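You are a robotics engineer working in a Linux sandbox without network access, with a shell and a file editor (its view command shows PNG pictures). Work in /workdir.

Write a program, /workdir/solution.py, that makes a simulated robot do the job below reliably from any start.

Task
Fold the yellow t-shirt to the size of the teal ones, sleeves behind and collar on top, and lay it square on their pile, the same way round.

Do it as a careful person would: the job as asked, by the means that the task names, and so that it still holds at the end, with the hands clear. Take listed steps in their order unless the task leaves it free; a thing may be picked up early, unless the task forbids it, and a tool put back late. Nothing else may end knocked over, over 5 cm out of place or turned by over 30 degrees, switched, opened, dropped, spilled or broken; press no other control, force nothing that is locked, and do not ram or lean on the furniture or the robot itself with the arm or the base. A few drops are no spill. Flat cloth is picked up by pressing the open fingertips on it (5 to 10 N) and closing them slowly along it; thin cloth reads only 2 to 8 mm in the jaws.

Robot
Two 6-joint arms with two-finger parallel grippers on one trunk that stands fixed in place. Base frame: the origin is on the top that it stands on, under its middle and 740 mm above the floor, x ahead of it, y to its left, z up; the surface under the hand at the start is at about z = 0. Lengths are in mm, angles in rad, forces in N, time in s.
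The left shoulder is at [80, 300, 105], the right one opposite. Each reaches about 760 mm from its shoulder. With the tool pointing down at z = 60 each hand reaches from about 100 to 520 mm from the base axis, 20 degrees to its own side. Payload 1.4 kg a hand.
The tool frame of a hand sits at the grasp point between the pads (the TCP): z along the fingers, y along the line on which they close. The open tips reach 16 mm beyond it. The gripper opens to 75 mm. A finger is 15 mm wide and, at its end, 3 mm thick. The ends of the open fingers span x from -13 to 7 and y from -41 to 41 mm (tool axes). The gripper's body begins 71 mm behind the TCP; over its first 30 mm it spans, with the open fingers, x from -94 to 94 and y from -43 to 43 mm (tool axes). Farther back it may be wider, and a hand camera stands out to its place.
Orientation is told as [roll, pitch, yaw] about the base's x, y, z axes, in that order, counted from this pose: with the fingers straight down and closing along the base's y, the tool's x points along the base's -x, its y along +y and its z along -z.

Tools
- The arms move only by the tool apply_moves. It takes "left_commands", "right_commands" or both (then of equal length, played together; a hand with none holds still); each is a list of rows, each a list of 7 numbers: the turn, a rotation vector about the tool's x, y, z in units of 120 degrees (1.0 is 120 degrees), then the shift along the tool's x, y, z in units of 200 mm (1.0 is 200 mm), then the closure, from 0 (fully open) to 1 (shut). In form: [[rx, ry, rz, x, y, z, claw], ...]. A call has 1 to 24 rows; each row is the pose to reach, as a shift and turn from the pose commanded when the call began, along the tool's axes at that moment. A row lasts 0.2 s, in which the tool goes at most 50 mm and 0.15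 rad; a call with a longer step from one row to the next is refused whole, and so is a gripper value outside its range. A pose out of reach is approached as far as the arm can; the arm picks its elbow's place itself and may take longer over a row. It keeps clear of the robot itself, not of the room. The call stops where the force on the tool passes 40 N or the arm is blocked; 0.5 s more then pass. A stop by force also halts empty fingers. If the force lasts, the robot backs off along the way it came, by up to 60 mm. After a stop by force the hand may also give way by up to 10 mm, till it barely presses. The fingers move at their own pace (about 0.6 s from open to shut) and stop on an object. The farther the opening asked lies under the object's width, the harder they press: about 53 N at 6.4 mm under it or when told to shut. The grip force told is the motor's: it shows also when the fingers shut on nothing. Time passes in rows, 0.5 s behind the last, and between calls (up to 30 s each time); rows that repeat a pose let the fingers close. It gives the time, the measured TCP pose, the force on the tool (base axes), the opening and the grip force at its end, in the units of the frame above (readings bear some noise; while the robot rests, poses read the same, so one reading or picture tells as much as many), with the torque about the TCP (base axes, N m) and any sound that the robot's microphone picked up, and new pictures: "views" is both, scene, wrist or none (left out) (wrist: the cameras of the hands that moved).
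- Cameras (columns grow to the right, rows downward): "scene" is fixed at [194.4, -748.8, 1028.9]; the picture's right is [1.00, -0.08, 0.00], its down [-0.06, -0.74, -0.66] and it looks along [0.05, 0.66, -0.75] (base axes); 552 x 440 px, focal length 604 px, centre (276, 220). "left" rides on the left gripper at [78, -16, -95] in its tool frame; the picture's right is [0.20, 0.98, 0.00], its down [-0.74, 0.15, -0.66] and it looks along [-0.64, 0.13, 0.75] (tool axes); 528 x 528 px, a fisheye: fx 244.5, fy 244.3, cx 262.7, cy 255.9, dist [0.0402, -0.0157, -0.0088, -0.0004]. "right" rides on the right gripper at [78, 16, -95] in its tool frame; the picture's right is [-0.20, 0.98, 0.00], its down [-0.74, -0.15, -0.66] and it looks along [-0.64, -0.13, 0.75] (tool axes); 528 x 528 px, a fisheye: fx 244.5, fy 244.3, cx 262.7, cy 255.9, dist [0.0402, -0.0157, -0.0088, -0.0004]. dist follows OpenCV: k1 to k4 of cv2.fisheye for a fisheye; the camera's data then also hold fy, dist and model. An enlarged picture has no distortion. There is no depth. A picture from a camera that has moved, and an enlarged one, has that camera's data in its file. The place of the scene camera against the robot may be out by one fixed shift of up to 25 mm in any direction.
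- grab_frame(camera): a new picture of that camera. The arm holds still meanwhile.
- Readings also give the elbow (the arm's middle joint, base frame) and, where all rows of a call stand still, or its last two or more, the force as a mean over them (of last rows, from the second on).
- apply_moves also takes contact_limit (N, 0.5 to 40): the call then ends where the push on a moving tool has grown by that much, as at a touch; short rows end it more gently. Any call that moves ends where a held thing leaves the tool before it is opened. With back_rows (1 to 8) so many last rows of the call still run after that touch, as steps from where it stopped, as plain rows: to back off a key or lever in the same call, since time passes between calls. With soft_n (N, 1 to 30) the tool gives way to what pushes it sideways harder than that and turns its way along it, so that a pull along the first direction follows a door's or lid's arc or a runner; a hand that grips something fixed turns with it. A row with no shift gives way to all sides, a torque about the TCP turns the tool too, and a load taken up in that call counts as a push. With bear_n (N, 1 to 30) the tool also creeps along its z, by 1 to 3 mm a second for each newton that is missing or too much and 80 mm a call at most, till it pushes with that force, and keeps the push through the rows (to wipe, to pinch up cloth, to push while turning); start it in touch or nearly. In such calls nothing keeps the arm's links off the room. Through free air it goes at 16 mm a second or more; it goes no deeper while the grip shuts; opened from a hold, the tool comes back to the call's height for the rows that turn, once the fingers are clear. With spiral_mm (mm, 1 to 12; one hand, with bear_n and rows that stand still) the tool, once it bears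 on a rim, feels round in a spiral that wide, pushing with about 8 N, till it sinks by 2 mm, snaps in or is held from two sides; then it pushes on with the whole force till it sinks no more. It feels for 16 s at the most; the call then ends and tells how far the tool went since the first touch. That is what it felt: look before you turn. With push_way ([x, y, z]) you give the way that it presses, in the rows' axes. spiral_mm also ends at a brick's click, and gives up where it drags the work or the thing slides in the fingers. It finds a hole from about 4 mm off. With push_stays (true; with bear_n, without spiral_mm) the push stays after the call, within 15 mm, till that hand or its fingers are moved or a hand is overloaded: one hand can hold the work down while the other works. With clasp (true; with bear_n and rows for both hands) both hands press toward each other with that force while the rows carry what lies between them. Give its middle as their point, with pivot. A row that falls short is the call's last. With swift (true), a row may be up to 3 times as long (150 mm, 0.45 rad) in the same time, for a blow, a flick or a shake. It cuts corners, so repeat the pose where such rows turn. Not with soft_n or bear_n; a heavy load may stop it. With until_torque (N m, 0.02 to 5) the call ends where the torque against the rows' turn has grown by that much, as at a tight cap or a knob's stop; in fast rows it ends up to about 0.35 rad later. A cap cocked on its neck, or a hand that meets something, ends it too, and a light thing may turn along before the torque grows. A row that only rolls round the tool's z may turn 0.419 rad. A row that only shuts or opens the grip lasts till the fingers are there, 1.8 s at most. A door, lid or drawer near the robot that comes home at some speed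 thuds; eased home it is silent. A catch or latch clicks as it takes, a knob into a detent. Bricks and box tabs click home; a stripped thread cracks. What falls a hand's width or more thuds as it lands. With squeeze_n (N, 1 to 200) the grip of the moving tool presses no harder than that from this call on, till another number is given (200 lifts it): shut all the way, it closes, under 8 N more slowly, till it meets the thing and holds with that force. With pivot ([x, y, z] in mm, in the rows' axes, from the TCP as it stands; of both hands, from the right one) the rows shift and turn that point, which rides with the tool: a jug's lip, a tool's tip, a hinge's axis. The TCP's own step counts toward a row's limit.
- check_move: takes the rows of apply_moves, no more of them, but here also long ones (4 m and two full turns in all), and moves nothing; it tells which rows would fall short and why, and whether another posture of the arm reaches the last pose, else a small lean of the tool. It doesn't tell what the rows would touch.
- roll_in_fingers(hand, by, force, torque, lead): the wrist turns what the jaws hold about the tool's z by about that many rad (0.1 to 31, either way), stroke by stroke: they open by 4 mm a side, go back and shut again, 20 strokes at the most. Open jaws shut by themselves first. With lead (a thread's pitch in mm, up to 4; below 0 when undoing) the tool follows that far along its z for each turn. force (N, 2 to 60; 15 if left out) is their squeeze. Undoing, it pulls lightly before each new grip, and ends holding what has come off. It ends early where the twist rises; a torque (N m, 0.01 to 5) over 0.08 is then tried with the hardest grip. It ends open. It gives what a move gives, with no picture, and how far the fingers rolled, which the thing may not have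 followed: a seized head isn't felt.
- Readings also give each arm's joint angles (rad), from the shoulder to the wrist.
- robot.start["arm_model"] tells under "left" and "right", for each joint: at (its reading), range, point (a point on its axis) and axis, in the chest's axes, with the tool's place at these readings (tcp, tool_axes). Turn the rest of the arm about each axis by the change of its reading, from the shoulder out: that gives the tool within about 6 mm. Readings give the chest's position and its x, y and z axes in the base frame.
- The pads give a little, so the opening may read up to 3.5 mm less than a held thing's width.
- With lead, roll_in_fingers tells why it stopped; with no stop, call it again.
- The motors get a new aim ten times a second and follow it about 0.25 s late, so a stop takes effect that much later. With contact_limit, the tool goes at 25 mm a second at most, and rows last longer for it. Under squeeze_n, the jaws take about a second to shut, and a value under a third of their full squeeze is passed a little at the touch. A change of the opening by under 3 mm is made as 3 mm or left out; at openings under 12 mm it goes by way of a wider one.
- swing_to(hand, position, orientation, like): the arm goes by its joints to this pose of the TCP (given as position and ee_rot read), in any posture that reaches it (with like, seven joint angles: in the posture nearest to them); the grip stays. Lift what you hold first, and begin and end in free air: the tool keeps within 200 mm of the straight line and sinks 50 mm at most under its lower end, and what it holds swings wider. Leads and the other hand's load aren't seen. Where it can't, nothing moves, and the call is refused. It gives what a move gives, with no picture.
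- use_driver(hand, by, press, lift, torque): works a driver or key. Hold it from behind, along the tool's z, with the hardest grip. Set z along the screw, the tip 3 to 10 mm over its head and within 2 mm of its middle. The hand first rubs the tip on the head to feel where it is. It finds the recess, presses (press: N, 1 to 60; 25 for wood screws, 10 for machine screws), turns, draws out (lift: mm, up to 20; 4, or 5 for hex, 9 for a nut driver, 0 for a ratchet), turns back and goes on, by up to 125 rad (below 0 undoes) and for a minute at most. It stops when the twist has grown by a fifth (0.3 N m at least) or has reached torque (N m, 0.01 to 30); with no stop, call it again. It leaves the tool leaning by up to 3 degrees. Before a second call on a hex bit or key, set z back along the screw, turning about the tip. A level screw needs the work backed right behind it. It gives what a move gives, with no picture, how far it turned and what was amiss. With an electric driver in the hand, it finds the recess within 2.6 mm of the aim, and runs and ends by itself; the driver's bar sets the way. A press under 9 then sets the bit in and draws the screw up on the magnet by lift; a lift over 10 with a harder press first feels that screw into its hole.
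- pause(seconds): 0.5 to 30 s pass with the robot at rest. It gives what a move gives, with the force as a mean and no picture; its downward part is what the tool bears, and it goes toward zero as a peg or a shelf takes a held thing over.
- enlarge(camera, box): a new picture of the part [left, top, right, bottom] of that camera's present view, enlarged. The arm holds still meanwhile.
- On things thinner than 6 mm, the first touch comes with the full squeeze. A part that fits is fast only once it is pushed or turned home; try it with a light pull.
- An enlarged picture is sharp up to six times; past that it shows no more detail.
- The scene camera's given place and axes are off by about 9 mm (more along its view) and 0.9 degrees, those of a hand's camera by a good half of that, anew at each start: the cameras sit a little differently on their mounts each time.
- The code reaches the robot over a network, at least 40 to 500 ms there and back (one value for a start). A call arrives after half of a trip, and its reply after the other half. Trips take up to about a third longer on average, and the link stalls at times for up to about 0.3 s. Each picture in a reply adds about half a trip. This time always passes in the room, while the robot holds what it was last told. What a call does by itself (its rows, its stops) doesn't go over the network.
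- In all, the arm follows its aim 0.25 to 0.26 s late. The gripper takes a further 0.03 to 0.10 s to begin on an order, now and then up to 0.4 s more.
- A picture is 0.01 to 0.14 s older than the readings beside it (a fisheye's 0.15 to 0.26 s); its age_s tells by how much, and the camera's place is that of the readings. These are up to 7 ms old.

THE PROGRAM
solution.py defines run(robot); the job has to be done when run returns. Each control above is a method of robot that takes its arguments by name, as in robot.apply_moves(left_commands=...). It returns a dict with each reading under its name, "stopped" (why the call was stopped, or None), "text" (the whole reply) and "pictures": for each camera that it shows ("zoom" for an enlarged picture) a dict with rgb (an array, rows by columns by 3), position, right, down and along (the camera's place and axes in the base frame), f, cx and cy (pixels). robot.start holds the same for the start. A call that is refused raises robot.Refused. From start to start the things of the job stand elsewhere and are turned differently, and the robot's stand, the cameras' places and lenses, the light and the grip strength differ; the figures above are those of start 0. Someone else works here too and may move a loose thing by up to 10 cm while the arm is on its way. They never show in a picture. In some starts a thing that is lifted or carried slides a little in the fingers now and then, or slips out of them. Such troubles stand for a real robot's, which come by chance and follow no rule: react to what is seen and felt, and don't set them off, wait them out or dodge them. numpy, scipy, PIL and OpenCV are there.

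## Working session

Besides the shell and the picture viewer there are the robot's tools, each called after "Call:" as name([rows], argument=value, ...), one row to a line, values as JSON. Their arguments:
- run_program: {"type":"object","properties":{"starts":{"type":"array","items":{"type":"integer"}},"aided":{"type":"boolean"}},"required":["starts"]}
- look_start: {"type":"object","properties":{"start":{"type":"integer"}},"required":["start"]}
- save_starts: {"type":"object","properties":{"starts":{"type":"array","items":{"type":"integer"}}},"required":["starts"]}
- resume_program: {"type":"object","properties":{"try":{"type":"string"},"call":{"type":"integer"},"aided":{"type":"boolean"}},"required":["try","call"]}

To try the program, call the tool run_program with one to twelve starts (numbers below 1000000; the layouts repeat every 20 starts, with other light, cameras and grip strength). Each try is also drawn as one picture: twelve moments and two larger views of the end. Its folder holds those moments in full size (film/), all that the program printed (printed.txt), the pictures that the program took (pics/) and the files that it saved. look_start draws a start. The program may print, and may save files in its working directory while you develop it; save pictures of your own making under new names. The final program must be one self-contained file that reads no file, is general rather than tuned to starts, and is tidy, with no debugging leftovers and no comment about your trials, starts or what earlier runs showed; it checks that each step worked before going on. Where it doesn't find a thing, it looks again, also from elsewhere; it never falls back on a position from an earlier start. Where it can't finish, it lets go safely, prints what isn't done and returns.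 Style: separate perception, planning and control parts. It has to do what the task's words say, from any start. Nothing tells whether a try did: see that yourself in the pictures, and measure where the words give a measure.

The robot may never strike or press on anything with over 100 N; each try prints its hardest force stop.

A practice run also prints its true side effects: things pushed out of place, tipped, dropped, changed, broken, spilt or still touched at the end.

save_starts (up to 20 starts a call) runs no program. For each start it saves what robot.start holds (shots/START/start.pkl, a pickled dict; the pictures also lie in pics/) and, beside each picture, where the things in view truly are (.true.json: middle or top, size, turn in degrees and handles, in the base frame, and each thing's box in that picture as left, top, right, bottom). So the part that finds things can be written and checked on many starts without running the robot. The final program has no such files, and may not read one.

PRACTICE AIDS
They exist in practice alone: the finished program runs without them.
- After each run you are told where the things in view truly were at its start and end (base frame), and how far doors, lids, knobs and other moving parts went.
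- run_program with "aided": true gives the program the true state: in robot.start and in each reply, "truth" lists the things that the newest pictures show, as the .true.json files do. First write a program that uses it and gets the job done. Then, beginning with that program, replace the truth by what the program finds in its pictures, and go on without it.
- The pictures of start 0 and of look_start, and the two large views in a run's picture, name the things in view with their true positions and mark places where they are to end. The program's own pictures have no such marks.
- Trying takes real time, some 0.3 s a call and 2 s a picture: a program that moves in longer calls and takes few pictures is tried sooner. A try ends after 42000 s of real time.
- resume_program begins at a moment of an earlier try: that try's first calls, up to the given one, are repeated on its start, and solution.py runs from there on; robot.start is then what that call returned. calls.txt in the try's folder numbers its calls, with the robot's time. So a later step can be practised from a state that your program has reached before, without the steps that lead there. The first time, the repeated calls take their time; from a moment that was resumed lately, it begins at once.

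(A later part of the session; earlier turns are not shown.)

```bash
cd /workdir; cat src/g_control.py; cat src/h_skills.py
```

```text
# --------------------------------------------------------------------------------------
# Control
# --------------------------------------------------------------------------------------

class Arms:
    """Plays joint paths on the two arms. Paths are queued as rows and sent together."""

    ROW_STEP, ROW_TURN, ROWS_PER_CALL = 47.0, 0.14, 24

    def __init__(self, robot):
        self.robot, self.reply = robot, robot.start
        chest = np.array(robot.start["chest position"])
        self.kinematics = {hand: Kinematics(robot.start["arm_model"][hand], chest) for hand in HANDS}
        self.sent = {hand: self.readings(hand) for hand in HANDS}
        self.rows = {hand: [np.r_[self.sent[hand], FULL_OPENING]] for hand in HANDS}  # readings to reach, opening
        self.swift = False
        self.in_step = False  # whether self.sent is exactly what the robot was last told

    def readings(self, hand):
        return np.array(self.reply[hand + "_joint angles"])[JOINTS]

    def tip(self, hand):
        """Where the fingertips are."""
        arm = self.kinematics[hand]
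        return arm.tip(arm.true_angles(self.readings(hand)))

    def width(self, hand):
        return self.reply[hand + "_gripper_width"]

    def aims(self):
        """The joint angles at the end of what is queued."""
        return {hand: arm.true_angles(self.rows[hand][-1][:6]) for hand, arm in self.kinematics.items()}

    def queue(self, paths, pace=1.0, opening=None, least=1):
        """Adds rows along dense joint paths of equal length; pace 1 is the fastest plain move."""
        paths = {hand: np.array([self.rows[hand][-1][:6], *map(self.kinematics[hand].aim_for, path)])
                 for hand, path in paths.items()}
        effort = 1e-6
        for hand, path in paths.items():
            places, axes = map(np.array, zip(*map(self.kinematics[hand].nominal.forward, path)))
            turns = Rotation.from_matrix(axes[:-1].transpose(0, 2, 1) @ axes[1:]).magnitude()
            steps = np.linalg.norm(np.diff(places, axis=0), axis=1)
            effort = np.maximum(effort, np.maximum(steps / (self.ROW_STEP * pace),
                                                   turns / (self.ROW_TURN * max(pace, 1))))
        effort = np.r_[0, np.cumsum(effort)]
        share = np.linspace(0, 1, max(math.ceil(effort[-1]), least) + 1)[1:]
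        for hand in HANDS:
            last = self.rows[hand][-1]
            rows = np.tile(last, (len(share), 1))
            if hand in paths:
                rows[:, :6] = np.array([np.interp(share * effort[-1], effort, joint) for joint in paths[hand].T]).T
                if opening is not None:
                    rows[:, 6] += share * (opening - last[6])
            self.rows[hand] += list(rows)
        self.swift |= pace > 1

    def wait(self, rows):
        for hand in HANDS:
            self.rows[hand] += self.rows[hand][-1:] * rows

    def travel(self, goals, pace=2.4, opening=None, least=1):
        """Goes to postures along straight lines in joint space."""
        aims = self.aims()
        self.queue({hand: np.linspace(aims[hand], q, 17)[1:] for hand, q in goals.items()}, pace, opening, least)

    def shift(self, shifts, pace=0.5, opening=None, least=1):
        """Shifts the fingertips a short way; the tools lean outward where reach demands it."""
        paths = {}
        for hand, q in self.aims().items():
            if hand in shifts:
                arm = self.kinematics[hand]
                yaw, lean = yaw_and_lean(arm.forward(q)[1])
                points = arm.tip(q) + np.linspace(0, 1, 9)[:, None] * shifts[hand]
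                azimuth = arm.azimuth(points)
                roll = wrap(yaw - azimuth[0])
                yaws = azimuth + np.clip(roll + azimuth[0] - azimuth, min(roll, -ROLL_LIMIT), max(roll, ROLL_LIMIT))
                paths[hand] = sweep(arm, points, yaws, np.tile(lean, (9, 1)))[0][1:]
        self.queue(paths, pace, opening, least)

    def send(self, views=None):
        """Plays what is queued; raises Trouble where that is cut short."""
        queued, self.rows = self.rows, {hand: rows[-1:] for hand, rows in self.rows.items()}
        swift, self.swift = self.swift, False
        count = len(queued[LEFT]) - 1
        for part in np.array_split(np.arange(1, count + 1), math.ceil(count / self.ROWS_PER_CALL)):
            call = {hand + "_commands": [self._command(hand, queued[hand][k]) for k in part] for hand in HANDS}
            if views and part[-1] == count:
                call["views"] = views
            try:
                self.reply = self.robot.apply_moves(swift=swift, **call)
            except self.robot.Refused as refusal:
                self._lose_step(f"a move was refused: {refusal}")
            self.sent = {hand: queued[hand][part[-1]][:6] for hand in HANDS}
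            if self.reply["stopped"]:
                self._lose_step(self.reply["stopped"])
            if "out of reach" in self.reply["text"]:
                self._lose_step("a hand fell short of its aim")

    def rehearse(self, paths):
        """The hands that the robot says would fall short on these paths. Nothing moves."""
        call = {hand + "_commands": [self._command(hand, np.r_[self.kinematics[hand].aim_for(q), self.rows[hand][-1][6]])
                                     for q in path] for hand, path in paths.items()}
        try:
            text = self.robot.check_move(**call)["text"]
        except self.robot.Refused:
            return []
        return [hand for hand in HANDS if f"{hand} hand would fall short" in text]

    def _lose_step(self, why):
        """Drops the rest of the path, so that the next one starts from where the arms are."""
        self.in_step = False
        for hand in HANDS:
            self.sent[hand] = self.readings(hand)
            self.rows[hand] = [np.r_[self.sent[hand], self.width(hand) if self.width(hand) > 15 else 0.0]]
        raise Trouble(why)

    def _command(self, hand, row):
        (place, axes), (goal, goal_axes) = map(self.kinematics[hand].nominal.forward, (self.sent[hand], row[:6]))
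        turn = Rotation.from_matrix(axes.T @ goal_axes).as_rotvec() / math.radians(120)
        closure = float(np.clip(1 - row[6] / FULL_OPENING, 0, 1))
        return [*turn.tolist(), *(axes.T @ (goal - place) / 200).tolist(), closure]

    def fall_in_step(self):
        """Repeats the present aim as an absolute command, so that later relative ones start from a known pose."""
        for hand in HANDS:
            place, axes = self.kinematics[hand].nominal.forward(self.sent[hand])
            try:
                self.reply = self.robot.swing_to(hand=hand, position=place.tolist(), orientation=to_rpy(axes).tolist())
            except self.robot.Refused:
                return
        self.in_step = True


PARK = np.array([-0.6, -0.3, 1.3, 1.4, 1.57, 0.0])
OWN_SIDE_VIEWS = np.array([[-0.2, -0.25, 1.95, 1.32, 1.11, 0.83], [-0.08, -0.08, 0.71, 1.44, 1.12, 1.94]])
CROSS_VIEWS = np.array([[1.17, -0.26, 2.11, 1.24, 2.22, -1.47], [1.0, 0.19, 1.5, 0.54, 1.16, -0.72],
                        [0.98, 0.17, 1.37, 1.31, 1.28, 1.48], [0.87, 0.21, 0.65, 1.2, 1.46, 1.93]])
SHIRT_VIEW = {LEFT: np.array([-0.25, -0.08, 0.71, 1.44, 1.12, 1.94]), RIGHT: CROSS_VIEWS[-1]}
PILE_VIEW = {LEFT: SHIRT_VIEW[LEFT], RIGHT: OWN_SIDE_VIEWS[-1]}
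OTHER_VIEW = {LEFT: SHIRT_VIEW[RIGHT], RIGHT: SHIRT_VIEW[LEFT]}


class Skills:
    """Looking, pinching, carrying and letting go."""

    HELD = (1.0, 15.0)  # openings of shut jaws with cloth in them
    FREE_PLACE = np.array([430.0, 220.0])

    def __init__(self, robot):
        self.arms = Arms(robot)
        self.kinematics = self.arms.kinematics
        self.calibration = None

    def calibrate(self):
        """Takes the calibration's pictures and returns the share of them that agree with its solution."""
        arms, self.calibration = self.arms, Calibration(self.kinematics)
        for hand, arm in self.kinematics.items():
            self.calibration.add_fingertips(View(arms.robot.start, hand, arm))
        postures = [{hand: view for hand in HANDS} for view in OWN_SIDE_VIEWS]
        for hand, other in (HANDS, HANDS[::-1]):
            postures += [{hand: view, other: PARK} for view in CROSS_VIEWS]
        wide, others = [], []
        for posture in postures:
            arms.travel({hand: self.kinematics[hand].true_angles(q) for hand, q in posture.items()}, opening=0.0)
            arms.wait(3)
            arms.send(views="wrist")
            for hand, q in posture.items():
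                if q is not PARK:
                    (wide if q[2] < 1.0 else others).append(View(arms.reply, hand, self.kinematics[hand]))
        arms.fall_in_step()
        return self.calibration.solve(wide, others)

    def _go(self, goals, opening):
        for posture in free_way(self.kinematics, self.arms.aims(), goals, PARK):
            self.arms.travel(posture, opening=opening)

    def _views(self, rows):
        self.arms.wait(rows)
        self.arms.send(views="wrist")
        return [self.calibration.view(self.arms.reply, hand) for hand in HANDS]

    def look(self, posture):
        """The left and the right camera's view from this posture."""
        self._go({hand: self.kinematics[hand].true_angles(q) for hand, q in posture.items()}, 0.0)
        views = self._views(3)
        if not self.arms.in_step:
            self.arms.fall_in_step()
        return views

    def approach(self, course, opening):
        """Brings the open hands high over the pinch points. Returns the hands that cannot follow the course."""
        try:
            self._go({hand: hold.high for hand, hold in course.holds.items()}, opening)
            self.arms.send()
        except Trouble:
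            self.look(SHIRT_VIEW)
            return HANDS
        return self.arms.rehearse(course.sketch(Arms.ROWS_PER_CALL))

    def hover(self, course):
        """Comes down to just over the pinch points, and returns the views from there."""
        self.arms.travel({hand: hold.hover for hand, hold in course.holds.items()}, pace=1.2)
        return self._views(2)

    def pinch(self, course, rows):
        """Presses the open fingertips on the cloth, by aiming as far under it as the arms give, and closes them."""
        def pressing(share):
            return {hand: hold.path[0] + share * hold.give for hand, hold in course.holds.items()}

        arms = self.arms
        arms.travel({hand: 0.72 * hold.path[0] + 0.28 * hold.hover for hand, hold in course.holds.items()}, pace=0.5)
        for share, pace in (0.0, 0.16), (0.3, 0.16), (1.0, 0.35):
            arms.travel(pressing(share), pace=pace)
        arms.wait(2)
        arms.travel(pressing(0.8), pace=1, opening=0.0, least=rows)
        arms.wait(2)
        arms.send()
        arms.travel(pressing(0.0), pace=1)
        self._check_hold("caught no cloth")

    def _check_hold(self, fault):
        for hand in HANDS:
            if not self.HELD[0] < self.arms.width(hand) < self.HELD[1]:
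                raise Trouble(f"the {hand} hand {fault}")

    def carry(self, course):
        """Follows the course to where the cloth is laid down, and checks the hold wherever it rests."""
        arms = self.arms
        for k, station in enumerate(course.stations[1:-1], 1):
            arms.queue(course.leg(k), station.pace)
            if station.rest:
                arms.wait(station.rest)
                arms.send()
                self._check_hold("lost the cloth")
                span = math.dist(*map(arms.tip, HANDS))
                if span < station.span - 40:
                    course.narrow(span + 10)

    def lay_off(self, course):
        """Lets go, and strokes the pinched pleats flat along the course's last leg."""
        arms, last = self.arms, len(course.stations) - 1
        arms.travel(arms.aims(), pace=1, opening=28.0)
        arms.wait(1)
        arms.queue(course.leg(last), course.stations[last].pace)
        self._rise()

    def break_off(self, course):
        """Goes along the course to where the cloth first hangs free, and trails it out on the free part of the table."""
        arms = self.arms
        hanging = next(k for k, station in enumerate(course.stations) if station.rest)
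        station = course.stations[hanging]
        arms.queue(course.way_to(hanging, arms.aims()), 0.8)
        goal = replace(station, middle=self.FREE_PLACE, span=min(station.span, 280.0))
        arms.shift({hand: at_height(goal.end(hand) - station.end(hand), 0.0) for hand in HANDS}, pace=0.8)
        arms.shift({hand: (160 - station.z) * UP for hand in HANDS}, pace=0.8)
        arms.shift({hand: np.array([-200.0, 0.0, -130.0]) for hand in HANDS}, pace=0.8)
        arms.send()

    def let_go(self):
        self.arms.travel(self.arms.aims(), pace=1, opening=36.0)
        self.arms.wait(1)
        self._rise()
        with suppress(Trouble):
            self.arms.send()

    def _rise(self):
        self.arms.shift({hand: 30 * UP for hand in HANDS}, pace=0.4)
        self.arms.shift({hand: np.array([25.0, 0.0, 90.0]) for hand in HANDS}, pace=1)
```

```bash
cd /workdir; cat src/i_job.py; cat src/a_geom.py
```

```text
# --------------------------------------------------------------------------------------
# The job
# --------------------------------------------------------------------------------------

class Job:
    """Looks, makes the move that fits what it sees, and looks again, till the shirt lies neatly on the pile."""

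    ROUNDS = 18
    ROUNDS_TO_REFOLD = 6

    def __init__(self, robot):
        self.skills = Skills(robot)
        self.last = None  # the move that left the shirt as it lies, if that is known
        self.pile = None
        self.changes = 0  # how often in a row the shirt seemed to have been moved

    def do(self):
        """Returns the faults that the shirt on the pile still has; raises Trouble if it does not get there."""
        if not any(self.skills.calibrate() > 0.6 for _ in range(3)):
            raise Hopeless("the cameras could not be calibrated")
        for rounds_left in range(self.ROUNDS, -1, -1):
            try:
                top = None
                if self.last and self.last.kind == STACK:
                    top = TopView(self.skills.look(PILE_VIEW)[1:], PILE_TOP + PACKET_RISE)
                    faults = faults_of(top, self.pile)
                    if not faults or rounds_left < self.ROUNDS_TO_REFOLD:
                        return faults
                    print("Folding the shirt again, as", " and ".join(faults))
                elif self.last is None or self.last.kind == HALVE:
                    self.find_pile()
                if rounds_left:
                    self.make_move(top if top and top.shirt else self.find_shirt())
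            except Hopeless:
                raise
            except Trouble as trouble:
                print("Looking again, as", trouble)
                self.skills.let_go()
        raise Hopeless("too many moves went wrong")

    def find_pile(self):
        for posture in PILE_VIEW, OTHER_VIEW, SHIRT_VIEW:
            for view in reversed(self.skills.look(posture)):
                if pile := pile_of(TopView([view], PILE_TOP - 3).pile):
                    self.pile = pile
                    return
        if self.pile is None:
            raise Hopeless("the pile is not to be seen")

    def find_shirt(self):
        for posture in SHIRT_VIEW, PILE_VIEW, OTHER_VIEW:
            views = self.skills.look(posture)
            top = TopView(views, 3.0) if self.last else TopView(views, 0.0, strict=True)
            if top.shirt:
                return top
        raise Hopeless("the shirt is not to be seen")

    def approach(self, top):
        """Goes to the start of the best move that the arms can make; returns it and its course."""
        for move in moves_for(top, self.last, self.pile, self.skills.calibration.table_edge[0]):
            with suppress(OutOfReach):
                course = Course(self.skills.kinematics, move.stations, self.pile, move.swerves)
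                while hands := self.skills.approach(course, move.opening):
                    course.rule_out(hands)
                return move, course
        raise Hopeless("the hands cannot take the shirt as it lies")

    def make_move(self, top):
        move, course = self.approach(top)
        skills, grip = self.skills, move.stations[0]
        now = TopView(skills.hover(course), top.z)
        if self.changes < 2 and now.change_since(top, [grip.end(hand) for hand in HANDS]) > 400:
            self.changes += 1
            raise Trouble("the shirt has been moved")
        self.changes = 0
        skills.pinch(course, move.closing_rows)
        self.last = None
        try:
            skills.carry(course)
        except Trouble:
            skills.break_off(course)
            raise
        skills.lay_off(course)
        self.last = move


def run(robot):
    job = Job(robot)
    try:
        faults = job.do()
    except Trouble as trouble:
        job.skills.let_go()
        print(f"Not done: the shirt is not folded on the pile, as {trouble}.")
    else:
        print(f"Not done: the shirt is on the pile, but {' and '.join(faults)}." if faults else "Done.")
"""Folds a crumpled t-shirt with two arms and lays it on a pile of folded ones.

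Lengths are in mm, angles in rad, in the robot's base frame; the table top is z = 0.
"""
import copy
import itertools
import math
from contextlib import suppress
from dataclasses import dataclass, replace
from functools import cached_property

import cv2
import numpy as np
from scipy.ndimage import gaussian_filter1d, map_coordinates, minimum_filter1d
from scipy.optimize import least_squares
from scipy.spatial.transform import Rotation

LEFT, RIGHT = HANDS = ("left", "right")
DOWN = np.diag([-1.0, 1.0, -1.0])
UP = np.array([0.0, 0.0, 1.0])
FINGER_TIP = np.array([0.0, 0.0, 16.0])
CAMERA_SPOT = np.array([78.0, 0.0, -95.0])
JOINTS = [0, 1, 3, 4, 5, 6]
FULL_OPENING = 75.0


class Trouble(Exception):
    """A step did not work out; the text says which."""


class OutOfReach(Trouble):
    """The arms cannot do what was planned."""


class Hopeless(Trouble):
    """Trying again would not help."""


# --------------------------------------------------------------------------------------
# Geometry
# --------------------------------------------------------------------------------------

def wrap(angle):
    return (angle + math.pi) % (2 * math.pi) - math.pi


def unit(v):
    v = np.asarray(v, float)
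    return v / (np.linalg.norm(v, axis=-1, keepdims=True) + 1e-12)


def heading(v):
    return np.arctan2(v[1], v[0])


def direction(angle):
    return np.array([np.cos(angle), np.sin(angle)])


def across(v):
    """The plane vector turned a quarter turn counter-clockwise."""
    v = np.asarray(v, float)
    return np.stack([-v[..., 1], v[..., 0]], -1)


def at_height(p, z):
    return np.array([p[0], p[1], z], float)


def about(axis, angle):
    """Rotation about the coordinate axis 0, 1 or 2."""
    c, s = math.cos(angle), math.sin(angle)
    i, j = (axis + 1) % 3, (axis + 2) % 3
    R = np.eye(3)
    R[i, i], R[i, j], R[j, i], R[j, j] = c, -s, s, c
    return R


def turned(rotvec):
    return Rotation.from_rotvec(rotvec).as_matrix()


def from_rpy(rpy):
    return Rotation.from_euler("xyz", rpy).as_matrix() @ DOWN


def to_rpy(R):
    return Rotation.from_matrix(R @ DOWN).as_euler("xyz")


def attitude(yaw, lean):
    """Tool axes: turned by yaw about the vertical, then leaned so the fingers point along the plane vector lean."""
    yaw, lean = np.asarray(yaw, float), np.asarray(lean, float)
    shape = np.broadcast_shapes(yaw.shape, lean.shape[:-1])
    yaw, lean = np.broadcast_to(yaw, shape).ravel(), np.broadcast_to(lean, shape + (2,)).reshape(-1, 2)
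    zero = np.zeros_like(yaw)
    R = turned(np.c_[lean[:, 1], -lean[:, 0], zero]) @ turned(np.c_[zero, zero, yaw]) @ DOWN
    return R.reshape(shape + (3, 3))


def yaw_and_lean(R):
    lean = unit(R[:2, 2]) * math.acos(np.clip(-R[2, 2], -1, 1))
    upright = turned([-lean[1], lean[0], 0.0]) @ R @ DOWN
    return heading(upright[:2, 0]), lean


class Kinematics:
    """Closed-form model of one arm, with its measures taken from the robot's own arm model.

    As built it is the model behind the readings; amended with calibrated errors it tells where the arm truly is."""

    JOINT_STIFFNESS = np.array([80.0, 80.0, 80.0, 10.0, 10.0, 10.0])  # N m / rad
    FLEX = np.radians([0.0, -0.18, 0.27, 0.68, 0.18, 0.72])  # unread bending for each N m of the arm's weight
    SLACK = np.radians([0.0, 0.5, -0.58, 0.64, 0.12, 0.0])  # unread play, taken up by that weight
    SHOULDER_SETBACK = 8.8

    def __init__(self, model, chest):
        points = np.array(model["point"])[JOINTS] + chest
        at = np.array(model["at"])[JOINTS]
        tool = np.array(model["tool_axes"]).T
        self.limits = np.array(model["range"])[JOINTS]
        self.side = -math.copysign(1.0, model["axis"][0][2])
        self.foot, self.tilt = at_height(points[0], 0.0), np.eye(3)
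        self.shoulder_r = np.linalg.norm(points[1, :2] - points[0, :2])
        self.shoulder_z = points[1, 2]
        self.upper = np.linalg.norm(points[2] - points[1])
        fore = points[3] - points[2]
        self.fore = np.linalg.norm(fore)
        self.fore_bend = math.atan2(np.linalg.norm(fore[:2]), fore[2]) - at[1] - at[2]
        self.neck = (points[4] - points[3]) @ tool[:, 2]
        self.hand = tool.T @ (np.array(model["tcp"]) + chest - points[3] - self.neck * tool[:, 2])
        self.hand[1] = 0.0
        self.offset = np.zeros(6)  # true joint angles less their readings
        self.nominal = copy.copy(self)

    def amend(self, errors):
        """errors: six joint offsets, the foot's shift, and its tilt about x and y."""
        self.offset = errors[:6]
        self.foot = self.nominal.foot + errors[6:9]
        self.tilt = about(0, errors[9]) @ about(1, errors[10])
        self.shoulder_r = self.nominal.shoulder_r - self.SHOULDER_SETBACK

    @property
    def base(self):
        return self.foot[:2]

    def chain(self, q):
        """Shoulder, elbow, forearm's end, wrist centre, TCP and the tool's axes."""
        turn = self.tilt @ about(2, -self.side * q[0])
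        out, up = turn[:, 0], turn[:, 2]
        shoulder = self.foot + self.shoulder_z * up + self.shoulder_r * out
        elbow = shoulder + self.upper * (math.sin(q[1]) * out + math.cos(q[1]) * up)
        slope = q[1] + q[2] + self.fore_bend
        knuckle = elbow + self.fore * (math.sin(slope) * out + math.cos(slope) * up)
        frame = turn @ about(1, q[1] + q[2] + q[3] - math.pi)
        wrist = knuckle - self.neck * frame[:, 2]
        R = frame @ about(0, self.side * (q[4] - math.pi / 2)) @ about(2, self.side * q[5]) @ DOWN
        return shoulder, elbow, knuckle, wrist, wrist + R @ self.hand, R

    def forward(self, q):
        return self.chain(q)[4:]

    def tip(self, q):
        p, R = self.forward(q)
        return p + R @ FINGER_TIP

    def sag(self, q):
        """How far the arm's own weight turns each joint without its reading showing it."""
        def energy(angles):
            _, elbow, knuckle, wrist, _, R = self.nominal.chain(angles)
            return 9.81e-3 * (0.95 * elbow + 0.45 * knuckle + 1.2 * wrist + R @ (7.0, 0.0, 56.0))[2]

        level = energy(q)
        torque = np.array([level - energy(q + 1e-4 * e) for e in np.eye(6)]) / 1e-4
        return self.FLEX * torque + self.SLACK * np.tanh(torque / 0.1)

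    def true_angles(self, readings):
        return readings + self.offset + self.sag(readings)

    def aim_for(self, q):
        """The readings, within the joints' ranges, at which the arm truly has these angles."""
        return np.clip(q - self.offset - self.sag(q - self.offset), *(self.limits + (0.015, -0.015)).T)

    def inverse(self, p, R):
        """Joint angles for any array of TCP poses; the elbow stays straight where the pose is too far."""
        w = (np.asarray(p) - R @ self.hand - self.foot) @ self.tilt
        azimuth = np.arctan2(w[..., 1], w[..., 0])
        c, s = np.cos(azimuth)[..., None], np.sin(azimuth)[..., None]
        M = self.tilt.T @ R @ DOWN
        out, side = c * M[..., 0, :] + s * M[..., 1, :], c * M[..., 1, :] - s * M[..., 0, :]
        tilt = np.arcsin(np.clip(-side[..., 2], -1, 1))
        pitch = np.arctan2(out[..., 2], M[..., 2, 2])
        pitch = np.where(pitch > 1.5, pitch - 2 * math.pi, pitch)
        roll = np.arctan2(side[..., 0], side[..., 1])
        r = np.hypot(w[..., 0], w[..., 1]) + self.neck * np.sin(pitch) - self.shoulder_r
        z = w[..., 2] + self.neck * np.cos(pitch) - self.shoulder_z
        cosine = (r * r + z * z - self.upper ** 2 - self.fore ** 2) / (2 * self.upper * self.fore)
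        bend = np.arccos(np.clip(cosine, -1, 1))
        lift = np.arctan2(r, z) - np.arctan2(self.fore * np.sin(bend), self.upper + self.fore * np.cos(bend))
        elbow = bend - self.fore_bend
        return np.stack([-self.side * azimuth, lift, elbow, pitch + math.pi - lift - elbow,
                         self.side * tilt + math.pi / 2, self.side * roll], -1)

    def reach(self, tip, R):
        """Joint angles that put the fingertips there, and how far that is from being easy to reach (0: it is)."""
        p = np.asarray(tip) - R @ FINGER_TIP
        q = self.inverse(p, R)
        low, high = self.limits[:, 0] + 0.06, self.limits[:, 1] - 0.06
        low[1], low[2], high[2] = -0.85, 0.55, 2.7
        read = q - self.offset
        strain = (np.maximum(low - read, 0) + np.maximum(read - high, 0)).sum(-1)
        stretch = np.linalg.norm(p - R @ self.hand - self.foot - self.shoulder_z * UP, axis=-1)
        strain += np.maximum(stretch - self.upper - self.fore - self.neck, 0) / 100
        camera = p + R @ CAMERA_SPOT
        strain += np.maximum(38 - camera[..., 2], 0) / 100
        return q, strain

    def give(self, q, force):
        """The joints' deflection under a force at the fingertips."""
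        tip = self.tip(q)
        jacobian = np.array([self.tip(q + 1e-4 * e) - tip for e in np.eye(6)]) / 1e-4 / 1000
        return jacobian @ force / self.JOINT_STIFFNESS

    def azimuth(self, p):
        return heading((np.asarray(p)[..., :2] - self.base).T)
```

```bash
cd /workdir; cat src/c_percept.py; cat dev/e8.py; cat dev/logbot.py
```

```text
# --------------------------------------------------------------------------------------
# Perception: the shirt and the pile
# --------------------------------------------------------------------------------------

SHIRT_LENGTH, SHIRT_WIDTH, SLEEVE_REACH = 430.0, 322.0, 222.0  # the reach is from its middle line
SHIRT_AREA = 140e3
PRINT_DROP, PRINT_AREA = 160.0, 3400.0  # the drop is from the collar's tips to the print's middle
PILE_TOP, PACKET_RISE = 51.0, 14.0  # the rise is that of a folded shirt's outline over what it lies on


class TopView:
    """Hand-camera pictures laid on a level plane, one cell for each CELL mm; rows run along x, columns along y."""

    CELL = 1.5
    CORNER = np.array([10.0, -480.0])
    SHAPE = (380, 800)

    def __init__(self, views, z=0.0, strict=False):
        """With strict, a cell counts as yellow only if it does in every view: tall folds then cast no false outline."""
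        self.z, cells = z, self.place(np.stack(np.indices(self.SHAPE), -1))
        points = np.dstack([cells, np.full(self.SHAPE, z)])
        colours, weights = [], []
        for view in views:
            pixels = view.project(points).astype(np.float32)
            seen = cv2.remap(view.hidden, pixels, None, cv2.INTER_NEAREST, borderValue=1) == 0
            colour = cv2.remap(view.rgb, pixels, None, cv2.INTER_LINEAR).astype(np.float32)
            grey = colour[seen & (np.ptp(colour, axis=2) < 0.3 * colour.max(2)) & (colour.min(2) > 90)]
            colours.append(colour / (np.median(grey, 0) if len(grey) > 500 else 200.0))
            rays = points - view.position
            weights.append(seen * (1e5 * np.abs(rays[..., 2]) / np.linalg.norm(rays, axis=2) ** 3) ** 2)
        colours, weights = np.array(colours), np.array(weights)
        self.seen = weights.sum(0) > 0
        self.colour = (colours * weights[..., None]).sum(0) / (weights.sum(0)[..., None] + 1e-12)
        self.yellow = self._yellow(self.colour)
        if strict:
            self.yellow = np.where(weights > 0, self._yellow(colours), self.yellow).min(0)

    @staticmethod
    def _yellow(colour):
        r, g, b = np.moveaxis(colour, -1, 0)
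        return (np.minimum((r + g) / 2, r) - b) / (np.maximum(r, g) + 0.1)

    def place(self, cells):
        return self.CORNER + self.CELL * np.asarray(cells)

    @cached_property
    def shirt(self):
        return self._shape(self.yellow, 0.3)

    @cached_property
    def pile(self):
        r, g, b = np.moveaxis(self.colour, -1, 0)
        return self._shape((np.minimum(g, 1.3 * b) - r - 2 * np.maximum(b - 1.15 * g, 0)) / (g + 0.1), 0.3)

    @cached_property
    def printed(self):
        """Places of the cells that show the red print on the shirt's chest."""
        r, g, _ = np.moveaxis(self.colour, -1, 0)
        cloth, hue = self._cloth(3), g / (r + 1e-3)
        red = cloth & (hue < 0.84 * np.median(hue[cloth])) & (r > 0.55 * np.median(r[cloth]))
        return self.place(np.argwhere(red & (cv2.blur(red.astype(np.float32), (21, 21)) > 0.08)))

    @property
    def print_share(self):
        return len(self.printed) * self.CELL ** 2 / PRINT_AREA

    def print_middle(self, axis):
        axes = np.c_[axis, across(axis)]
        return axes @ np.percentile(self.printed @ axes, [1, 99], axis=0).mean(0)

    def change_since(self, earlier, spots):
        """The area that has turned from shirt to table since an earlier view, or near the spots the other way."""
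        bare = self.seen & (self.yellow < 0.15) & (self.colour.min(2) > 0.55)
        clear = cv2.dilate(earlier._cloth(1).astype(np.uint8), np.ones((29, 29))) == 0
        covered = self.place(np.argwhere(self._cloth(3) & clear & earlier.seen))
        near = np.linalg.norm(covered[:, None] - spots, axis=2).min(1) < 55
        return (np.count_nonzero(bare & earlier._cloth(21)) + np.count_nonzero(near)) * self.CELL ** 2

    def _cloth(self, margin):
        return cv2.erode((self.yellow > 0.3).astype(np.uint8), np.ones((margin, margin))) > 0

    def _shape(self, score, level):
        """The largest patch where the score passes the level, or None."""
        mask = (cv2.GaussianBlur(score.astype(np.float32), (0, 0), 0.7) > level).astype(np.uint8)
        mask = cv2.morphologyEx(mask, cv2.MORPH_CLOSE, np.ones((3, 3)))
        contours = cv2.findContours(mask, cv2.RETR_EXTERNAL, cv2.CHAIN_APPROX_NONE)[0]
        largest = max(contours, key=cv2.contourArea, default=None)
        if largest is None or cv2.contourArea(largest) * self.CELL ** 2 < 5000:
            return None
        return Outline(self.place(largest[:, 0, ::-1]))


class Outline:
    """A closed outline, counter-clockwise, with a point every STEP mm."""

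    STEP = 2.0

    def __init__(self, points):
        points = gaussian_filter1d(np.asarray(points, float), 1.2, axis=0, mode="wrap")
        signed = np.sum(across(points) * np.roll(points, -1, 0)) / 2
        points = np.vstack([points, points[:1]])[::1 if signed > 0 else -1]
        gone = np.r_[0, np.cumsum(np.linalg.norm(np.diff(points, axis=0), axis=1))]
        self.points = np.array([np.interp(np.arange(0, gone[-1], self.STEP), gone, c) for c in points.T]).T
        self.normals = -across(unit(np.roll(self.points, -3, 0) - np.roll(self.points, 3, 0)))
        self.area = abs(signed)

    def depth(self, point):
        """How far inside the outline a point lies; negative outside."""
        return cv2.pointPolygonTest(self.points.astype(np.float32), tuple(map(float, point)), True)

    def corners(self, reach=22.0, widest=2.2):
        """Convex corners: their tip and the way into the cloth."""
        k = round(reach / self.STEP)
        ahead, behind = (unit(np.roll(self.points, s, 0) - self.points) for s in (-k, k))
        angle = np.arctan2((across(ahead) * behind).sum(1), (ahead * behind).sum(1)) % (2 * math.pi)
        tips = np.nonzero((angle == minimum_filter1d(angle, k + 1, mode="wrap")) & (angle < widest))[0]
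        return [(self.points[i], unit(ahead[i] + behind[i])) for i in tips]

    def exit(self, origin, way):
        """How far a ray from inside runs till it last leaves the outline."""
        offset = self.points - origin
        side, along = offset @ across(way), offset @ way
        crossings = along[(side * np.roll(side, 1) <= 0) & (along > 0)]
        return crossings.max(initial=0.0)

    def side(self, outward):
        """The straight side that faces about that way: its middle, its outward normal and its length."""
        facing = self.normals @ outward
        points = self.points[facing >= min(np.sort(facing)[-8], 0.8)]
        normals = np.array([direction(heading(outward) + a) for a in np.linspace(-0.35, 0.35, 71)])
        offsets = points @ normals.T
        support = (np.abs(offsets[:, None] - offsets[::3]) < 3).sum(0)
        i, j = np.unravel_index(support.argmax(), support.shape)
        points = points[np.abs(offsets[:, j] - offsets[3 * i, j]) < 4]
        normal = np.linalg.svd(points - points.mean(0))[2][1]
        return points.mean(0), normal * np.sign(normal @ outward), len(points) * self.STEP


@dataclass
class Oblong:
    """A flat piece of cloth: the middle of its lower end, the way to its collar, its length and its width."""
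    foot: np.ndarray
    axis: np.ndarray
    length: float
    width: float

    def at(self, along, leftward=0.0):
        return self.foot + along * self.axis + leftward * across(self.axis)

    def measure(self, points):
        """How far along and how far leftward points lie."""
        return (points - self.foot) @ np.c_[self.axis, across(self.axis)]


@dataclass
class Half(Oblong):
    """The shirt folded across, collar on top; its foot is on the fold."""
    hem: float  # how far from the fold the lower layers reach, beside the right shoulder


def oblong_of(outline, axis):
    """Fits the two long sides and the lower end of an outline whose collar lies about that way."""
    (a, normal_a, length_a), (b, normal_b, length_b) = (outline.side(s * across(axis)) for s in (1, -1))
    axis = -across(unit(normal_a * length_a - normal_b * length_b))
    end = outline.side(-axis)[0]
    foot = (a + b) / 2 + (end - (a + b) / 2) @ axis * axis
    return Oblong(foot, axis, np.percentile((outline.points - foot) @ axis, 99.5), (a - b) @ across(axis))


def pile_of(outline):
    """The top one of the folded shirts, if it shows whole; its collar is at the end with the notch."""
    if outline is None:
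        return None
    box = cv2.boxPoints(cv2.minAreaRect(outline.points.astype(np.float32))).astype(float)
    lengthwise = max(box[1] - box[0], box[2] - box[1], key=np.linalg.norm)
    notches = {s: outline.depth(box.mean(0) + s * lengthwise / 2) for s in (1, -1)}
    pile = oblong_of(outline, unit(lengthwise) * min(notches, key=notches.get))
    whole = pile.width > 0.45 * SHIRT_WIDTH and pile.length > 0.45 * SHIRT_LENGTH
    return pile if whole and outline.area > 0.88 * pile.width * pile.length else None


def hem_of(outline, axis):
    """The hem, as an oblong of no length, if the shirt ends in one with its collar about that way."""
    middle, outward, straight = outline.side(-axis)
    hem = Oblong(middle, -outward, 0.0, 0.0)
    along, leftward = hem.measure(outline.points).T
    ends = leftward[along < 25]
    hem.foot, hem.width = hem.at(0.0, (ends.max() + ends.min()) / 2), np.ptp(ends)
    return hem if abs(hem.width + 8 - SHIRT_WIDTH) < 40 and straight > 0.5 * hem.width and along.min() > -15 else None


def hems_of(outline, slack):
    """Straight edges of about the hem's length between two square corners, as oblongs of no length."""
    found = []
    for (a, into_a), (b, into_b) in itertools.permutations(outline.corners(reach=40.0, widest=2.1), 2):
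        width, along = np.linalg.norm(b - a), unit(b - a)
        inward = across(along)
        if abs(width + 8 - SHIRT_WIDTH) > slack or min(into_a @ (inward + along), into_b @ (inward - along)) < 1.25:
            continue
        if max(abs(outline.depth(p)) for p in np.linspace(a, b, 12)) < 0.55 * slack:
            found.append(Oblong((a + b) / 2, inward, 0.0, width))
    return found


def flat_of(top, axis):
    """The shirt, if it lies flat and face up with its collar about that way.

    Its place is taken from the print and the side seams, since the hem may curl."""
    if top.shirt.area < 0.83 * SHIRT_AREA or top.print_share < 0.7:
        return None
    axis = oblong_of(top.shirt, axis).axis
    foot = top.print_middle(axis) + (PRINT_DROP - SHIRT_LENGTH) * axis
    left, right = (top.shirt.exit(foot + 0.45 * SHIRT_LENGTH * axis, s * across(axis)) for s in (1, -1))
    if abs(left + right - SHIRT_WIDTH) > 28:
        return None
    return Oblong(foot + (left - right) / 2 * across(axis), axis, SHIRT_LENGTH, left + right)


def half_of(top, axis):
    """The shirt, if it lies neatly folded across with its collar about that way."""
    middle, outward, width = top.shirt.side(-axis)
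    if top.print_share < 0.7 or width < 0.75 * SHIRT_WIDTH:
        return None
    half = Half(middle, -outward, 0.0, width, 0.0)
    along, leftward = half.measure(top.print_middle(half.axis))
    if abs(leftward) > 8:
        half.foot = half.at(0.0, leftward)
    half.length, half.hem = along + PRINT_DROP, top.shirt.exit(half.at(0.0, -0.37 * SHIRT_WIDTH), half.axis)
    return half if max(abs(2 * reach - SHIRT_LENGTH) for reach in (half.length, half.hem)) < 36 else None


def faults_of(top, pile):
    """What keeps the folded shirt on the pile from being neat, in words."""
    if top.shirt is None or top.print_share < 0.7:
        return ["its front does not lie on top of the pile"]
    offsets = pile.measure(top.shirt.points) - (pile.length / 2, 0.0)
    outward = np.array([[1, 0], [-1, 0], [0, 1], [0, -1]])
    reaches, facing = offsets @ outward.T, pile.measure(pile.foot + top.shirt.normals) @ outward.T
    edges = np.array([np.percentile(reach[way >= min(way.max(), 0.7)], 60) for reach, way in zip(reaches.T, facing.T)])
    excess = edges - np.repeat([pile.length + 4, pile.width + 7], 2) / 2
    collar = pile.measure(top.print_middle(pile.axis)) + (PRINT_DROP - pile.length / 2, 0.0)
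    checks = {"its edges are off the pile's": np.abs(excess).max() > 19 or top.pile is not None,
              "its size is not the pile's": np.abs(excess[::2] + excess[1::2]).max() > 19,
              "a part of it sticks out": (reaches.max(0) - edges).max() > 15,
              "it is not square": top.shirt.area < 0.88 * edges[:2].sum() * edges[2:].sum(),
              "its collar is out of place": max(abs(collar[0] - edges[0]), abs(collar[1] - edges[2:] @ (0.5, -0.5))) > 24}
    return [fault for fault, found in checks.items() if found]



VARIANTS = {24 + k: dict(STACK_RAKE=rake, STACK_OPENING=opening) for k, (rake, opening) in enumerate(
    [(0.07, 60.0)] * 4 + [(0.0, 60.0)] * 2 + [(0.14, 60.0)] * 2 + [(0.07, 72.0)] * 4)}


def experiment(bot, wrap_method):
    Job.ROUNDS, Job.ROUNDS_TO_REFOLD = 11, 6
    FORCED.append("a second fold is practised")

import os, re, time, pickle, traceback
np.set_printoptions(precision=2, suppress=True, linewidth=200)


class Logged:
    """Development wrapper: logs every call and keeps the replies."""
    def __init__(self, robot):
        self.robot, self.start, self.Refused = robot, robot.start, robot.Refused
        self.file = open("log.txt", "w"); self.n = 0; self.t0 = time.time(); self.truth = None
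        self.keep(robot.start)
    def note(self, *a):
        print(*a, file=self.file, flush=True)
    def keep(self, r):
        if r.get("truth"):
            t = r["truth"]; t = t["things"] if isinstance(t, dict) else t
            self.truth = {**(self.truth or {})}
            for th in t:
                key = th["name"] if "teal" not in th["name"] else "teal%d" % (th["centre"][2] > 30)
                self.truth[key] = th
                if key.startswith("yellow"): self.note("      shirt", {k: v for k, v in th.items() if k not in ("name", "box", "corners")})
        if r.get("pictures"):
            pickle.dump(dict(r), open("r%03d.pkl" % self.n, "wb"))
    def __getattr__(self, name):
        def call(**k):
            t = time.time(); r = getattr(self.robot, name)(**k); self.n += 1
            rows = len(k.get("left_commands") or k.get("right_commands") or [])
            s = f"{self.n} {name} rows {rows} t={r.get('time')} real {time.time()-t:.0f}/{time.time()-self.t0:.0f} "
            if "left_position" in r:
                for h in HANDS: s += f"| {h[0]} {r[h+'_position']} F{r[h+'_contact_force']} w{r[h+'_gripper_width']} g{r[h+'_grip_force']} "
            extra = [l for l in r["text"].split("\n") if not l.startswith(("left_", "right_", "chest", "time", "left joints", "right joints", "truth"))]
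            if name == "check_move": extra = [r["text"][:300]]
            self.note(s, "STOP " + r["stopped"] if r.get("stopped") else "", " | ".join(extra)[:300])
            self.keep(r)
            return r
        return call


def start_number():
    return int(re.search(r"start(\d+)", os.getcwd()).group(1))


plain_run = run
FORCED = []


def run(robot):
    global print
    import builtins
    bot = Logged(robot)
    def print(*a, **k):
        builtins.print(*a, **k)
        if not k: bot.note("   # print", *a)
    globals().update(VARIANTS.get(start_number(), {})); bot.note("   # variant", VARIANTS.get(start_number()))
    def wrap_method(cls, name, before=None, after=None):
        old = getattr(cls, name)
        def new(self, *a, **k):
            if before: before(self, *a, **k)
            r = old(self, *a, **k)
            if after: after(self, r, *a, **k)
            return r
        setattr(cls, name, new)
    def state(A, *_, **k):
        aims, K = A.aims(), A.kinematics
        bot.note("   # at", *[f"{h[0]} tip {A.tip(h).round()} err {(A.tip(h) - K[h].tip(aims[h])).round()} w {A.width(h)}" for h in HANDS])
    def step(J, r, top):
        move, course = r
        K, st = J.skills.kinematics, move.stations
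        bot.note("   # step", move.kind, f"cost {course.cost:.1f} gap {gap_between(*[x.hulls for x in course.holds.values()]):.0f}/{gap_between(*[x.read_hulls for x in course.holds.values()]):.0f}", *[f"{h[0]} {st[0].end(h).round()} swerve {wrap(2 * (yaw_and_lean(K[h].forward(course.paths[h][0])[1])[0] - st[0].heading)) / 2:.2f}" for h in HANDS])
    def seen(J, top):
        bot.note("   # overview", bot.n, "area", round(top.shirt.area), f"print {top.print_share:.2f}", *([flat_of(top, J.last.axis)] if J.last and J.last.kind == FLATTEN else [half_of(top, J.last.axis)] if J.last and J.last.kind == HALVE else []))
    wrap_method(Arms, "send", after=state)
    wrap_method(Job, "approach", after=step)
    wrap_method(Skills, "approach", after=lambda S, r, *a: r and bot.note("   # ruled out", r))
    wrap_method(Job, "find_shirt", after=seen)
    wrap_method(Job, "find_pile", after=lambda J, r: bot.note("   # pile", J.pile))
    wrap_method(Skills, "calibrate", after=lambda S, r: (bot.note("   # agree", r, S.calibration.table_edge), pickle.dump((S.calibration.errors, S.calibration.table_edge), open("calibration.pkl", "wb"))))
    old_faults = faults_of
    def faults(top, pile):
        found = old_faults(top, pile); bot.note("   # final", bot.n, found)
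        if FORCED and not found: return [FORCED.pop()]
        FORCED.clear(); return found
    globals()["faults_of"] = faults
    experiment(bot, wrap_method)
    try:
        plain_run(bot)
        bot.grab_frame(camera="scene")
    except Exception:
        print(traceback.format_exc()[-900:])
    print("sim", bot.n, "calls, real", round(time.time() - bot.t0))
```

```bash
cd /workdir; cat dev/t_one.py; cat dev/t_plan.py; cat dev/t_fin.py; cat dev/seq.sh; cat dev/fake.py | head -80; ls dev; ls runs | tail -30
```

```text
from t_plan import *
def replan(run,k,last_kind,axis):
    R,K,C=load(run); t=open(f'/workdir/runs/{run}/log.txt').read(); pile=pile_in(t)
    top=TopView([C.view(R[max(j for j in R if j<=k)],h) for h in HANDS],3.)
    last=Move(last_kind,[Bar(np.zeros(2),0,0,0)]*2,axis)
    for mv in moves_for(top,last,pile,C.table_edge[0]):
        try: return K,mv,Course(K,mv.stations,pile,mv.swerves)
        except OutOfReach: pass
def closest(a,b):
    d=np.linalg.norm(a[:,None]-b,axis=2)-BALL_RADII[:,None]-BALL_RADII; i,j=np.unravel_index(d.argmin(),d.shape); return f'{d.min():.0f} rods {i//5}.{i%5} {j//5}.{j%5} at {a[i].round()} {b[j].round()}'
if __name__=='__main__':
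    K,mv,c=replan('011_start25',53,SPREAD,direction(math.pi)); print(mv.kind,c.marks)
    for i in range(c.marks[4]-2,c.marks[6]+3,2): print(i,c.paths[RIGHT][i],K[RIGHT].tip(c.paths[RIGHT][i]).round(),yaw_and_lean(K[RIGHT].forward(c.paths[RIGHT][i])[1])[1])
    for run,k in (('011_start35',29),('011_start29',72),('011_start34',72),('011_start25',73),('011_start33',29),('011_start24',29),('011_start26',70)):
        K,mv,c=replan(run,k,TURN,direction(-.15+math.pi/2)); H=c.holds; print(run,mv.kind,'L',H[LEFT].hover,'R',H[RIGHT].hover)
        for a in (0,.25,.5,.75,1):
            q={h:H[h].high*(1-a)+a*H[h].hover for h in HANDS}
            if run.endswith('35') or a==1: print('   ',a,closest(*[hull(K[h],q[h]) for h in HANDS]),'| read',closest(*[hull(K[h].nominal,K[h].aim_for(q[h])) for h in HANDS]))
# re-plans every logged step from saved views: python3 t_plan.py run starts
from rv import *
import re,time
from t_col4 import pile_in
def steps(run):
    R,K,C=load(run); t=open(f'/workdir/runs/{run}/log.txt').read(); pile=pile_in(t); last=None
    for m in list(re.finditer(r'# (overview|final) (\d+) [^\n]*\n(?:\s+# print[^\n]*\n)?(?:\s+# step (\w+).*? l \[(.*?)\].*? r \[(.*?)\])?',t))[:6]:
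        views=[C.view(R[max(j for j in R if j<=int(m.group(2)))],h) for h in HANDS]
        top=TopView(views[1:],65.) if m.group(1)=='final' else TopView(views,3.) if last else TopView(views,0.,strict=True)
        t0=time.time(); fails=0
        for mv in moves_for(top,last,pile,C.table_edge[0]):
            try: c=Course(K,mv.stations,pile,mv.swerves); break
            except OutOfReach: fails+=1
        yield K,top,mv,c,m,fails,time.time()-t0; last=mv
        if m.group(3)!=mv.kind or m.group(1)=='final': break
def gaps(K,c):
    H=c.holds; return np.round([gap_between(H[LEFT].hulls,H[RIGHT].hulls),gap_between(H[LEFT].read_hulls,H[RIGHT].read_hulls),min(gap_to_trunk(K[h],H[h].hulls) for h in HANDS),min(gap_to_trunk(K[h],H[h].read_hulls) for h in HANDS)])
if __name__=='__main__':
  for n in sys.argv[2:]:
    for K,top,mv,c,m,fails,dt in steps(f'{sys.argv[1]}_start{n}'):
        old=[np.array(list(map(float,g.split()))) for g in m.groups()[3:]] if m.group(3) else [0,0]
        print(n,m.group(3),'>',mv.kind,f'fails {fails} cost {c.cost:.1f} t {dt:.1f}',gaps(K,c),*[(mv.stations[0].end(h)-o).round() for h,o in zip(HANDS,old)],'swerve',np.round([wrap(2*(yaw_and_lean(K[h].forward(c.paths[h][0])[1])[0]-mv.stations[0].heading))/2 for h in HANDS],2))
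# final views with the pile's outline: python3 t_fin.py run starts...   (n:k picks the k-th final)
from rv import *
import re
def packet(top,pile):
    offsets = pile.measure(top.shirt.points) - (pile.length / 2, 0.0)
    outward = np.array([[1, 0], [-1, 0], [0, 1], [0, -1]])
    reaches, facing = offsets @ outward.T, pile.measure(pile.foot + top.shirt.normals) @ outward.T
    edges = np.array([np.percentile(reach[way >= min(way.max(), 0.7)], 60) for reach, way in zip(reaches.T, facing.T)])
    c=pile.measure(top.print_middle(pile.axis))-(pile.length/2,0)
    return f'edges(collar,fold,far,near) {(edges-np.repeat([pile.length,pile.width],2)/2).round()} out {(reaches.max(0)-edges).round()} size {edges[:2].sum():.0f}x{edges[2:].sum():.0f} box {reaches.max(0)[:2].sum():.0f}x{reaches.max(0)[2:].sum():.0f} collar {(c+(160-pile.length/2,0)).round()}'
if __name__=='__main__':
  ims=[];L=[]
  for a in sys.argv[2:]:
    n,_,j=a.partition(':'); r=f'{sys.argv[1]}_start{n}'; R,K,C=load(r); t=open(f'/workdir/runs/{r}/log.txt').read(); m=re.findall(r'# final (\d+)',t)
    if not m: continue
    k=int(m[int(j or 0)]); v=C.view(R[max(j for j in R if j<=k)],RIGHT); im=ortho(v,x0=150,x1=490,y0=-350,y1=-10,res=0.9,z=65).copy()
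    p=re.findall(r'# pile Oblong\(foot=array\(\[(.*?)\]\), axis=array\(\[(.*?)\]\), length=np.float64\((.*?)\), width=np.float64\((.*?)\)',t[:t.index(f'# final {k}')])[-1]
    o=Oblong(np.array(eval(p[0])),np.array(eval(p[1])),float(p[2]),float(p[3]))
    P=np.array([o.at(a,b*o.width/2) for a,b in((0,1),(0,-1),(o.length,-1),(o.length,1))]); cv2.polylines(im,[(np.c_[-10-P[:,1],490-P[:,0]]/0.9).round().astype(np.int32)],True,(255,0,0),1)
    ims.append(im); L.append(f'{a} {k}'); top=TopView([v],65); print(a,f'pile {o.length:.0f}x{o.width:.0f}',packet(top,o),len(faults_of(top,o)))
  sheet(ims,4,labels=L)
#!/bin/sh
# step sequence of each run of a batch
for d in /workdir/runs/$1_start*; do echo -n "${d##*start}: "; grep -E "# (step|final|print Looking|ruled)|STOP" $d/log.txt | sed -E 's/ *# step (\w+).*/\1/; s/ *# final ([0-9]+) (.*)/FINAL\1\2/; s/ *# print Looking again, as (.{0,28}).*/!(\1)/; s/ *# ruled out (.*)/X/; s/^([0-9]+) .*STOP (.{0,50}).*/STOP\1(\2)/' | tr '\n' ' ' | sed -E 's/spread/sp/g; s/flatten/fl/g; s/halve/ha/g; s/turn /tu /g; s/stack/ST/g; s/(X )(X )+/XX /g' | cut -c1-330; echo; done
# dry run: checks row limits, reach and the paths' clearance without the simulator
import sys,pickle,os,math,json,numpy as np
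sys.path.insert(0,'/workdir'); import solution as S
from scipy.spatial.transform import Rotation as Rot
class Fake:
    class Refused(Exception): pass
    def __init__(s,n):
        s.start=pickle.load(open(f'/workdir/shots/{n}/start.pkl','rb'))
        s.r=dict(s.start); s.t=0; s.n=n
        s.P={h:(np.array(s.r[h+'_position']),S.from_rpy(s.r[h+'_ee_rot'])) for h in S.HANDS}
        s.K={h:S.Kinematics(s.start['arm_model'][h],np.array([0,0,105.])) for h in s.P}; s.claw={h:0 for h in s.P}
        s.T={h:S.Kinematics(s.start['arm_model'][h],np.array([0,0,105.])) for h in s.P}
        for k in s.T.values(): k.amend(S.Calibration.USUAL[:11])
    def rep(s):
        for h,(p,R) in s.P.items():
            s.r[h+'_position']=p.round(1).tolist(); s.r[h+'_ee_rot']=S.to_rpy(R).round(3).tolist()
            s.r[h+'_joint angles']=np.insert(s.K[h].inverse(p,R),2,0).tolist(); s.r[h+'_gripper_width']=max(3,75*(1-s.claw[h]))
        s.r['time']=round(s.t,1); s.r['text']=s.text; s.r['stopped']=None; s.r['truth']=None; s.r['pictures']={}; s.text=''
        return dict(s.r)
    text=''
    def swing_to(s,hand,position,orientation,**k):
        s.P[hand]=(np.array(position),S.from_rpy(orientation)); s.t+=1; return s.rep()
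    def apply_moves(s,left_commands=None,right_commands=None,swift=False,**k):
        C={'left':left_commands,'right':right_commands}; n=len(left_commands or right_commands); P0=dict(s.P); assert n<=24
        dm=1e9; zm=1e9; st=0; zb=1e9; pole=1e9; pile=1e9; json.dumps(C)
        for i in range(n):
            B={}
            for h,c in C.items():
                r=np.array(c[i]); p=P0[h][0]+P0[h][1]@r[3:6]*200; R=P0[h][1]@Rot.from_rotvec(r[:3]*2*math.pi/3).as_matrix()
                f=3 if swift else 1
                assert np.linalg.norm(p-s.P[h][0])<=50*f and Rot.from_matrix(R.T@s.P[h][1]).magnitude()<=.15*f,(h,i,np.linalg.norm(p-s.P[h][0]),Rot.from_matrix(R.T@s.P[h][1]).magnitude())
                s.P[h]=(p,R); s.claw[h]=r[6]
                q=s.K[h].inverse(p,R); lim=s.K[h].limits; st=max(st,(lim[:,0]-q).max(),(q-lim[:,1]).max())
                q=s.T[h].true_angles(q); zm=min(zm,s.T[h].tip(q)[2]); B[h]=b=S.hull(s.T[h],q); pole=min(pole,S.gap_to_trunk(s.T[h],b))
                on=(b[:,1]<-60)&(b[:,1]>-310)&(b[:,0]>170)&(b[:,0]<470); pile=min([pile,*(b[on,2]-S.BALL_RADII[on]-51)])
            dm=min(dm,S.gap_between(*B.values()))
            if os.environ.get('L') and st>0.005: print('lim',round(s.t),i,[(s.K[h].inverse(*s.P[h]).round(2),s.P[h][0].round()) for h in B])
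            if os.environ.get('V') and min(S.gap_to_trunk(s.T[h],B[h]) for h in B)<22: print('row',i,'t',round(s.t),[(round(S.gap_to_trunk(s.T[h],B[h])),s.P[h][0].round()) for h in B])
        s.text=f'@@ gap {dm:.0f} pole {pole:.0f} tipz {zm:.0f} pile {min(pile,999):.0f} limit {st:.2f}'
        s.t+=0.2*n+0.8; return s.rep()
    def __getattr__(s,n): return lambda **k: s.rep()
if __name__=='__main__':
    n=int(sys.argv[1]); os.makedirs(f'/tmp/fake_start{n}',exist_ok=True); os.chdir(f'/tmp/fake_start{n}')
    exec(open('/workdir/dev/'+sys.argv[2]).read())
    F=Fake(n); S.run(F)
    import re
    for l in open('log.txt'):
        print(re.sub(r'real \S+ |F\[.*?\] w\S+ g\S+|apply_moves','',l.rstrip())[:200])
ba.py
build.py
cam0.py
ctl0.py
e1.py
e2.py
e3.py
e4.py
e5.py
e6.py
e7.py
e8.py
e9.py
f3.py
f5.py
f6.py
f7.py
fake.py
kin.py
logbot.py
mk.sh
mont.py
rv.py
seq.sh
t_all.py
t_cal.py
t_cal2.py
t_cal3.py
t_cal4.py
t_cal5.py
t_cal6.py
t_cal7.py
t_cal8.py
t_cal9.py
t_col.py
t_col2.py
t_col3.py
t_col4.py
t_design.py
t_feas.py
t_fin.py
t_half.py
t_halves.py
t_hf.py
t_hull.py
t_kin.py
t_look.py
t_look2.py
t_look3.py
t_o.py
t_o2.py
t_one.py
t_ov.py
t_piles.py
t_plan.py
t_reach.py
t_sc.py
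t_st.py
t_tips.py
t_v.py
t_w.py
t_z.py
010_start16
010_start17
010_start18
010_start19
010_start20
010_start21
010_start22
010_start23
011_start24
011_start25
011_start26
011_start27
011_start28
011_start29
011_start30
011_start31
011_start32
011_start33
011_start34
011_start35
012_start0
012_start1
012_start2
012_start3
012_start4
012_start5
012_start6
012_start7
012_start8
012_start9
```

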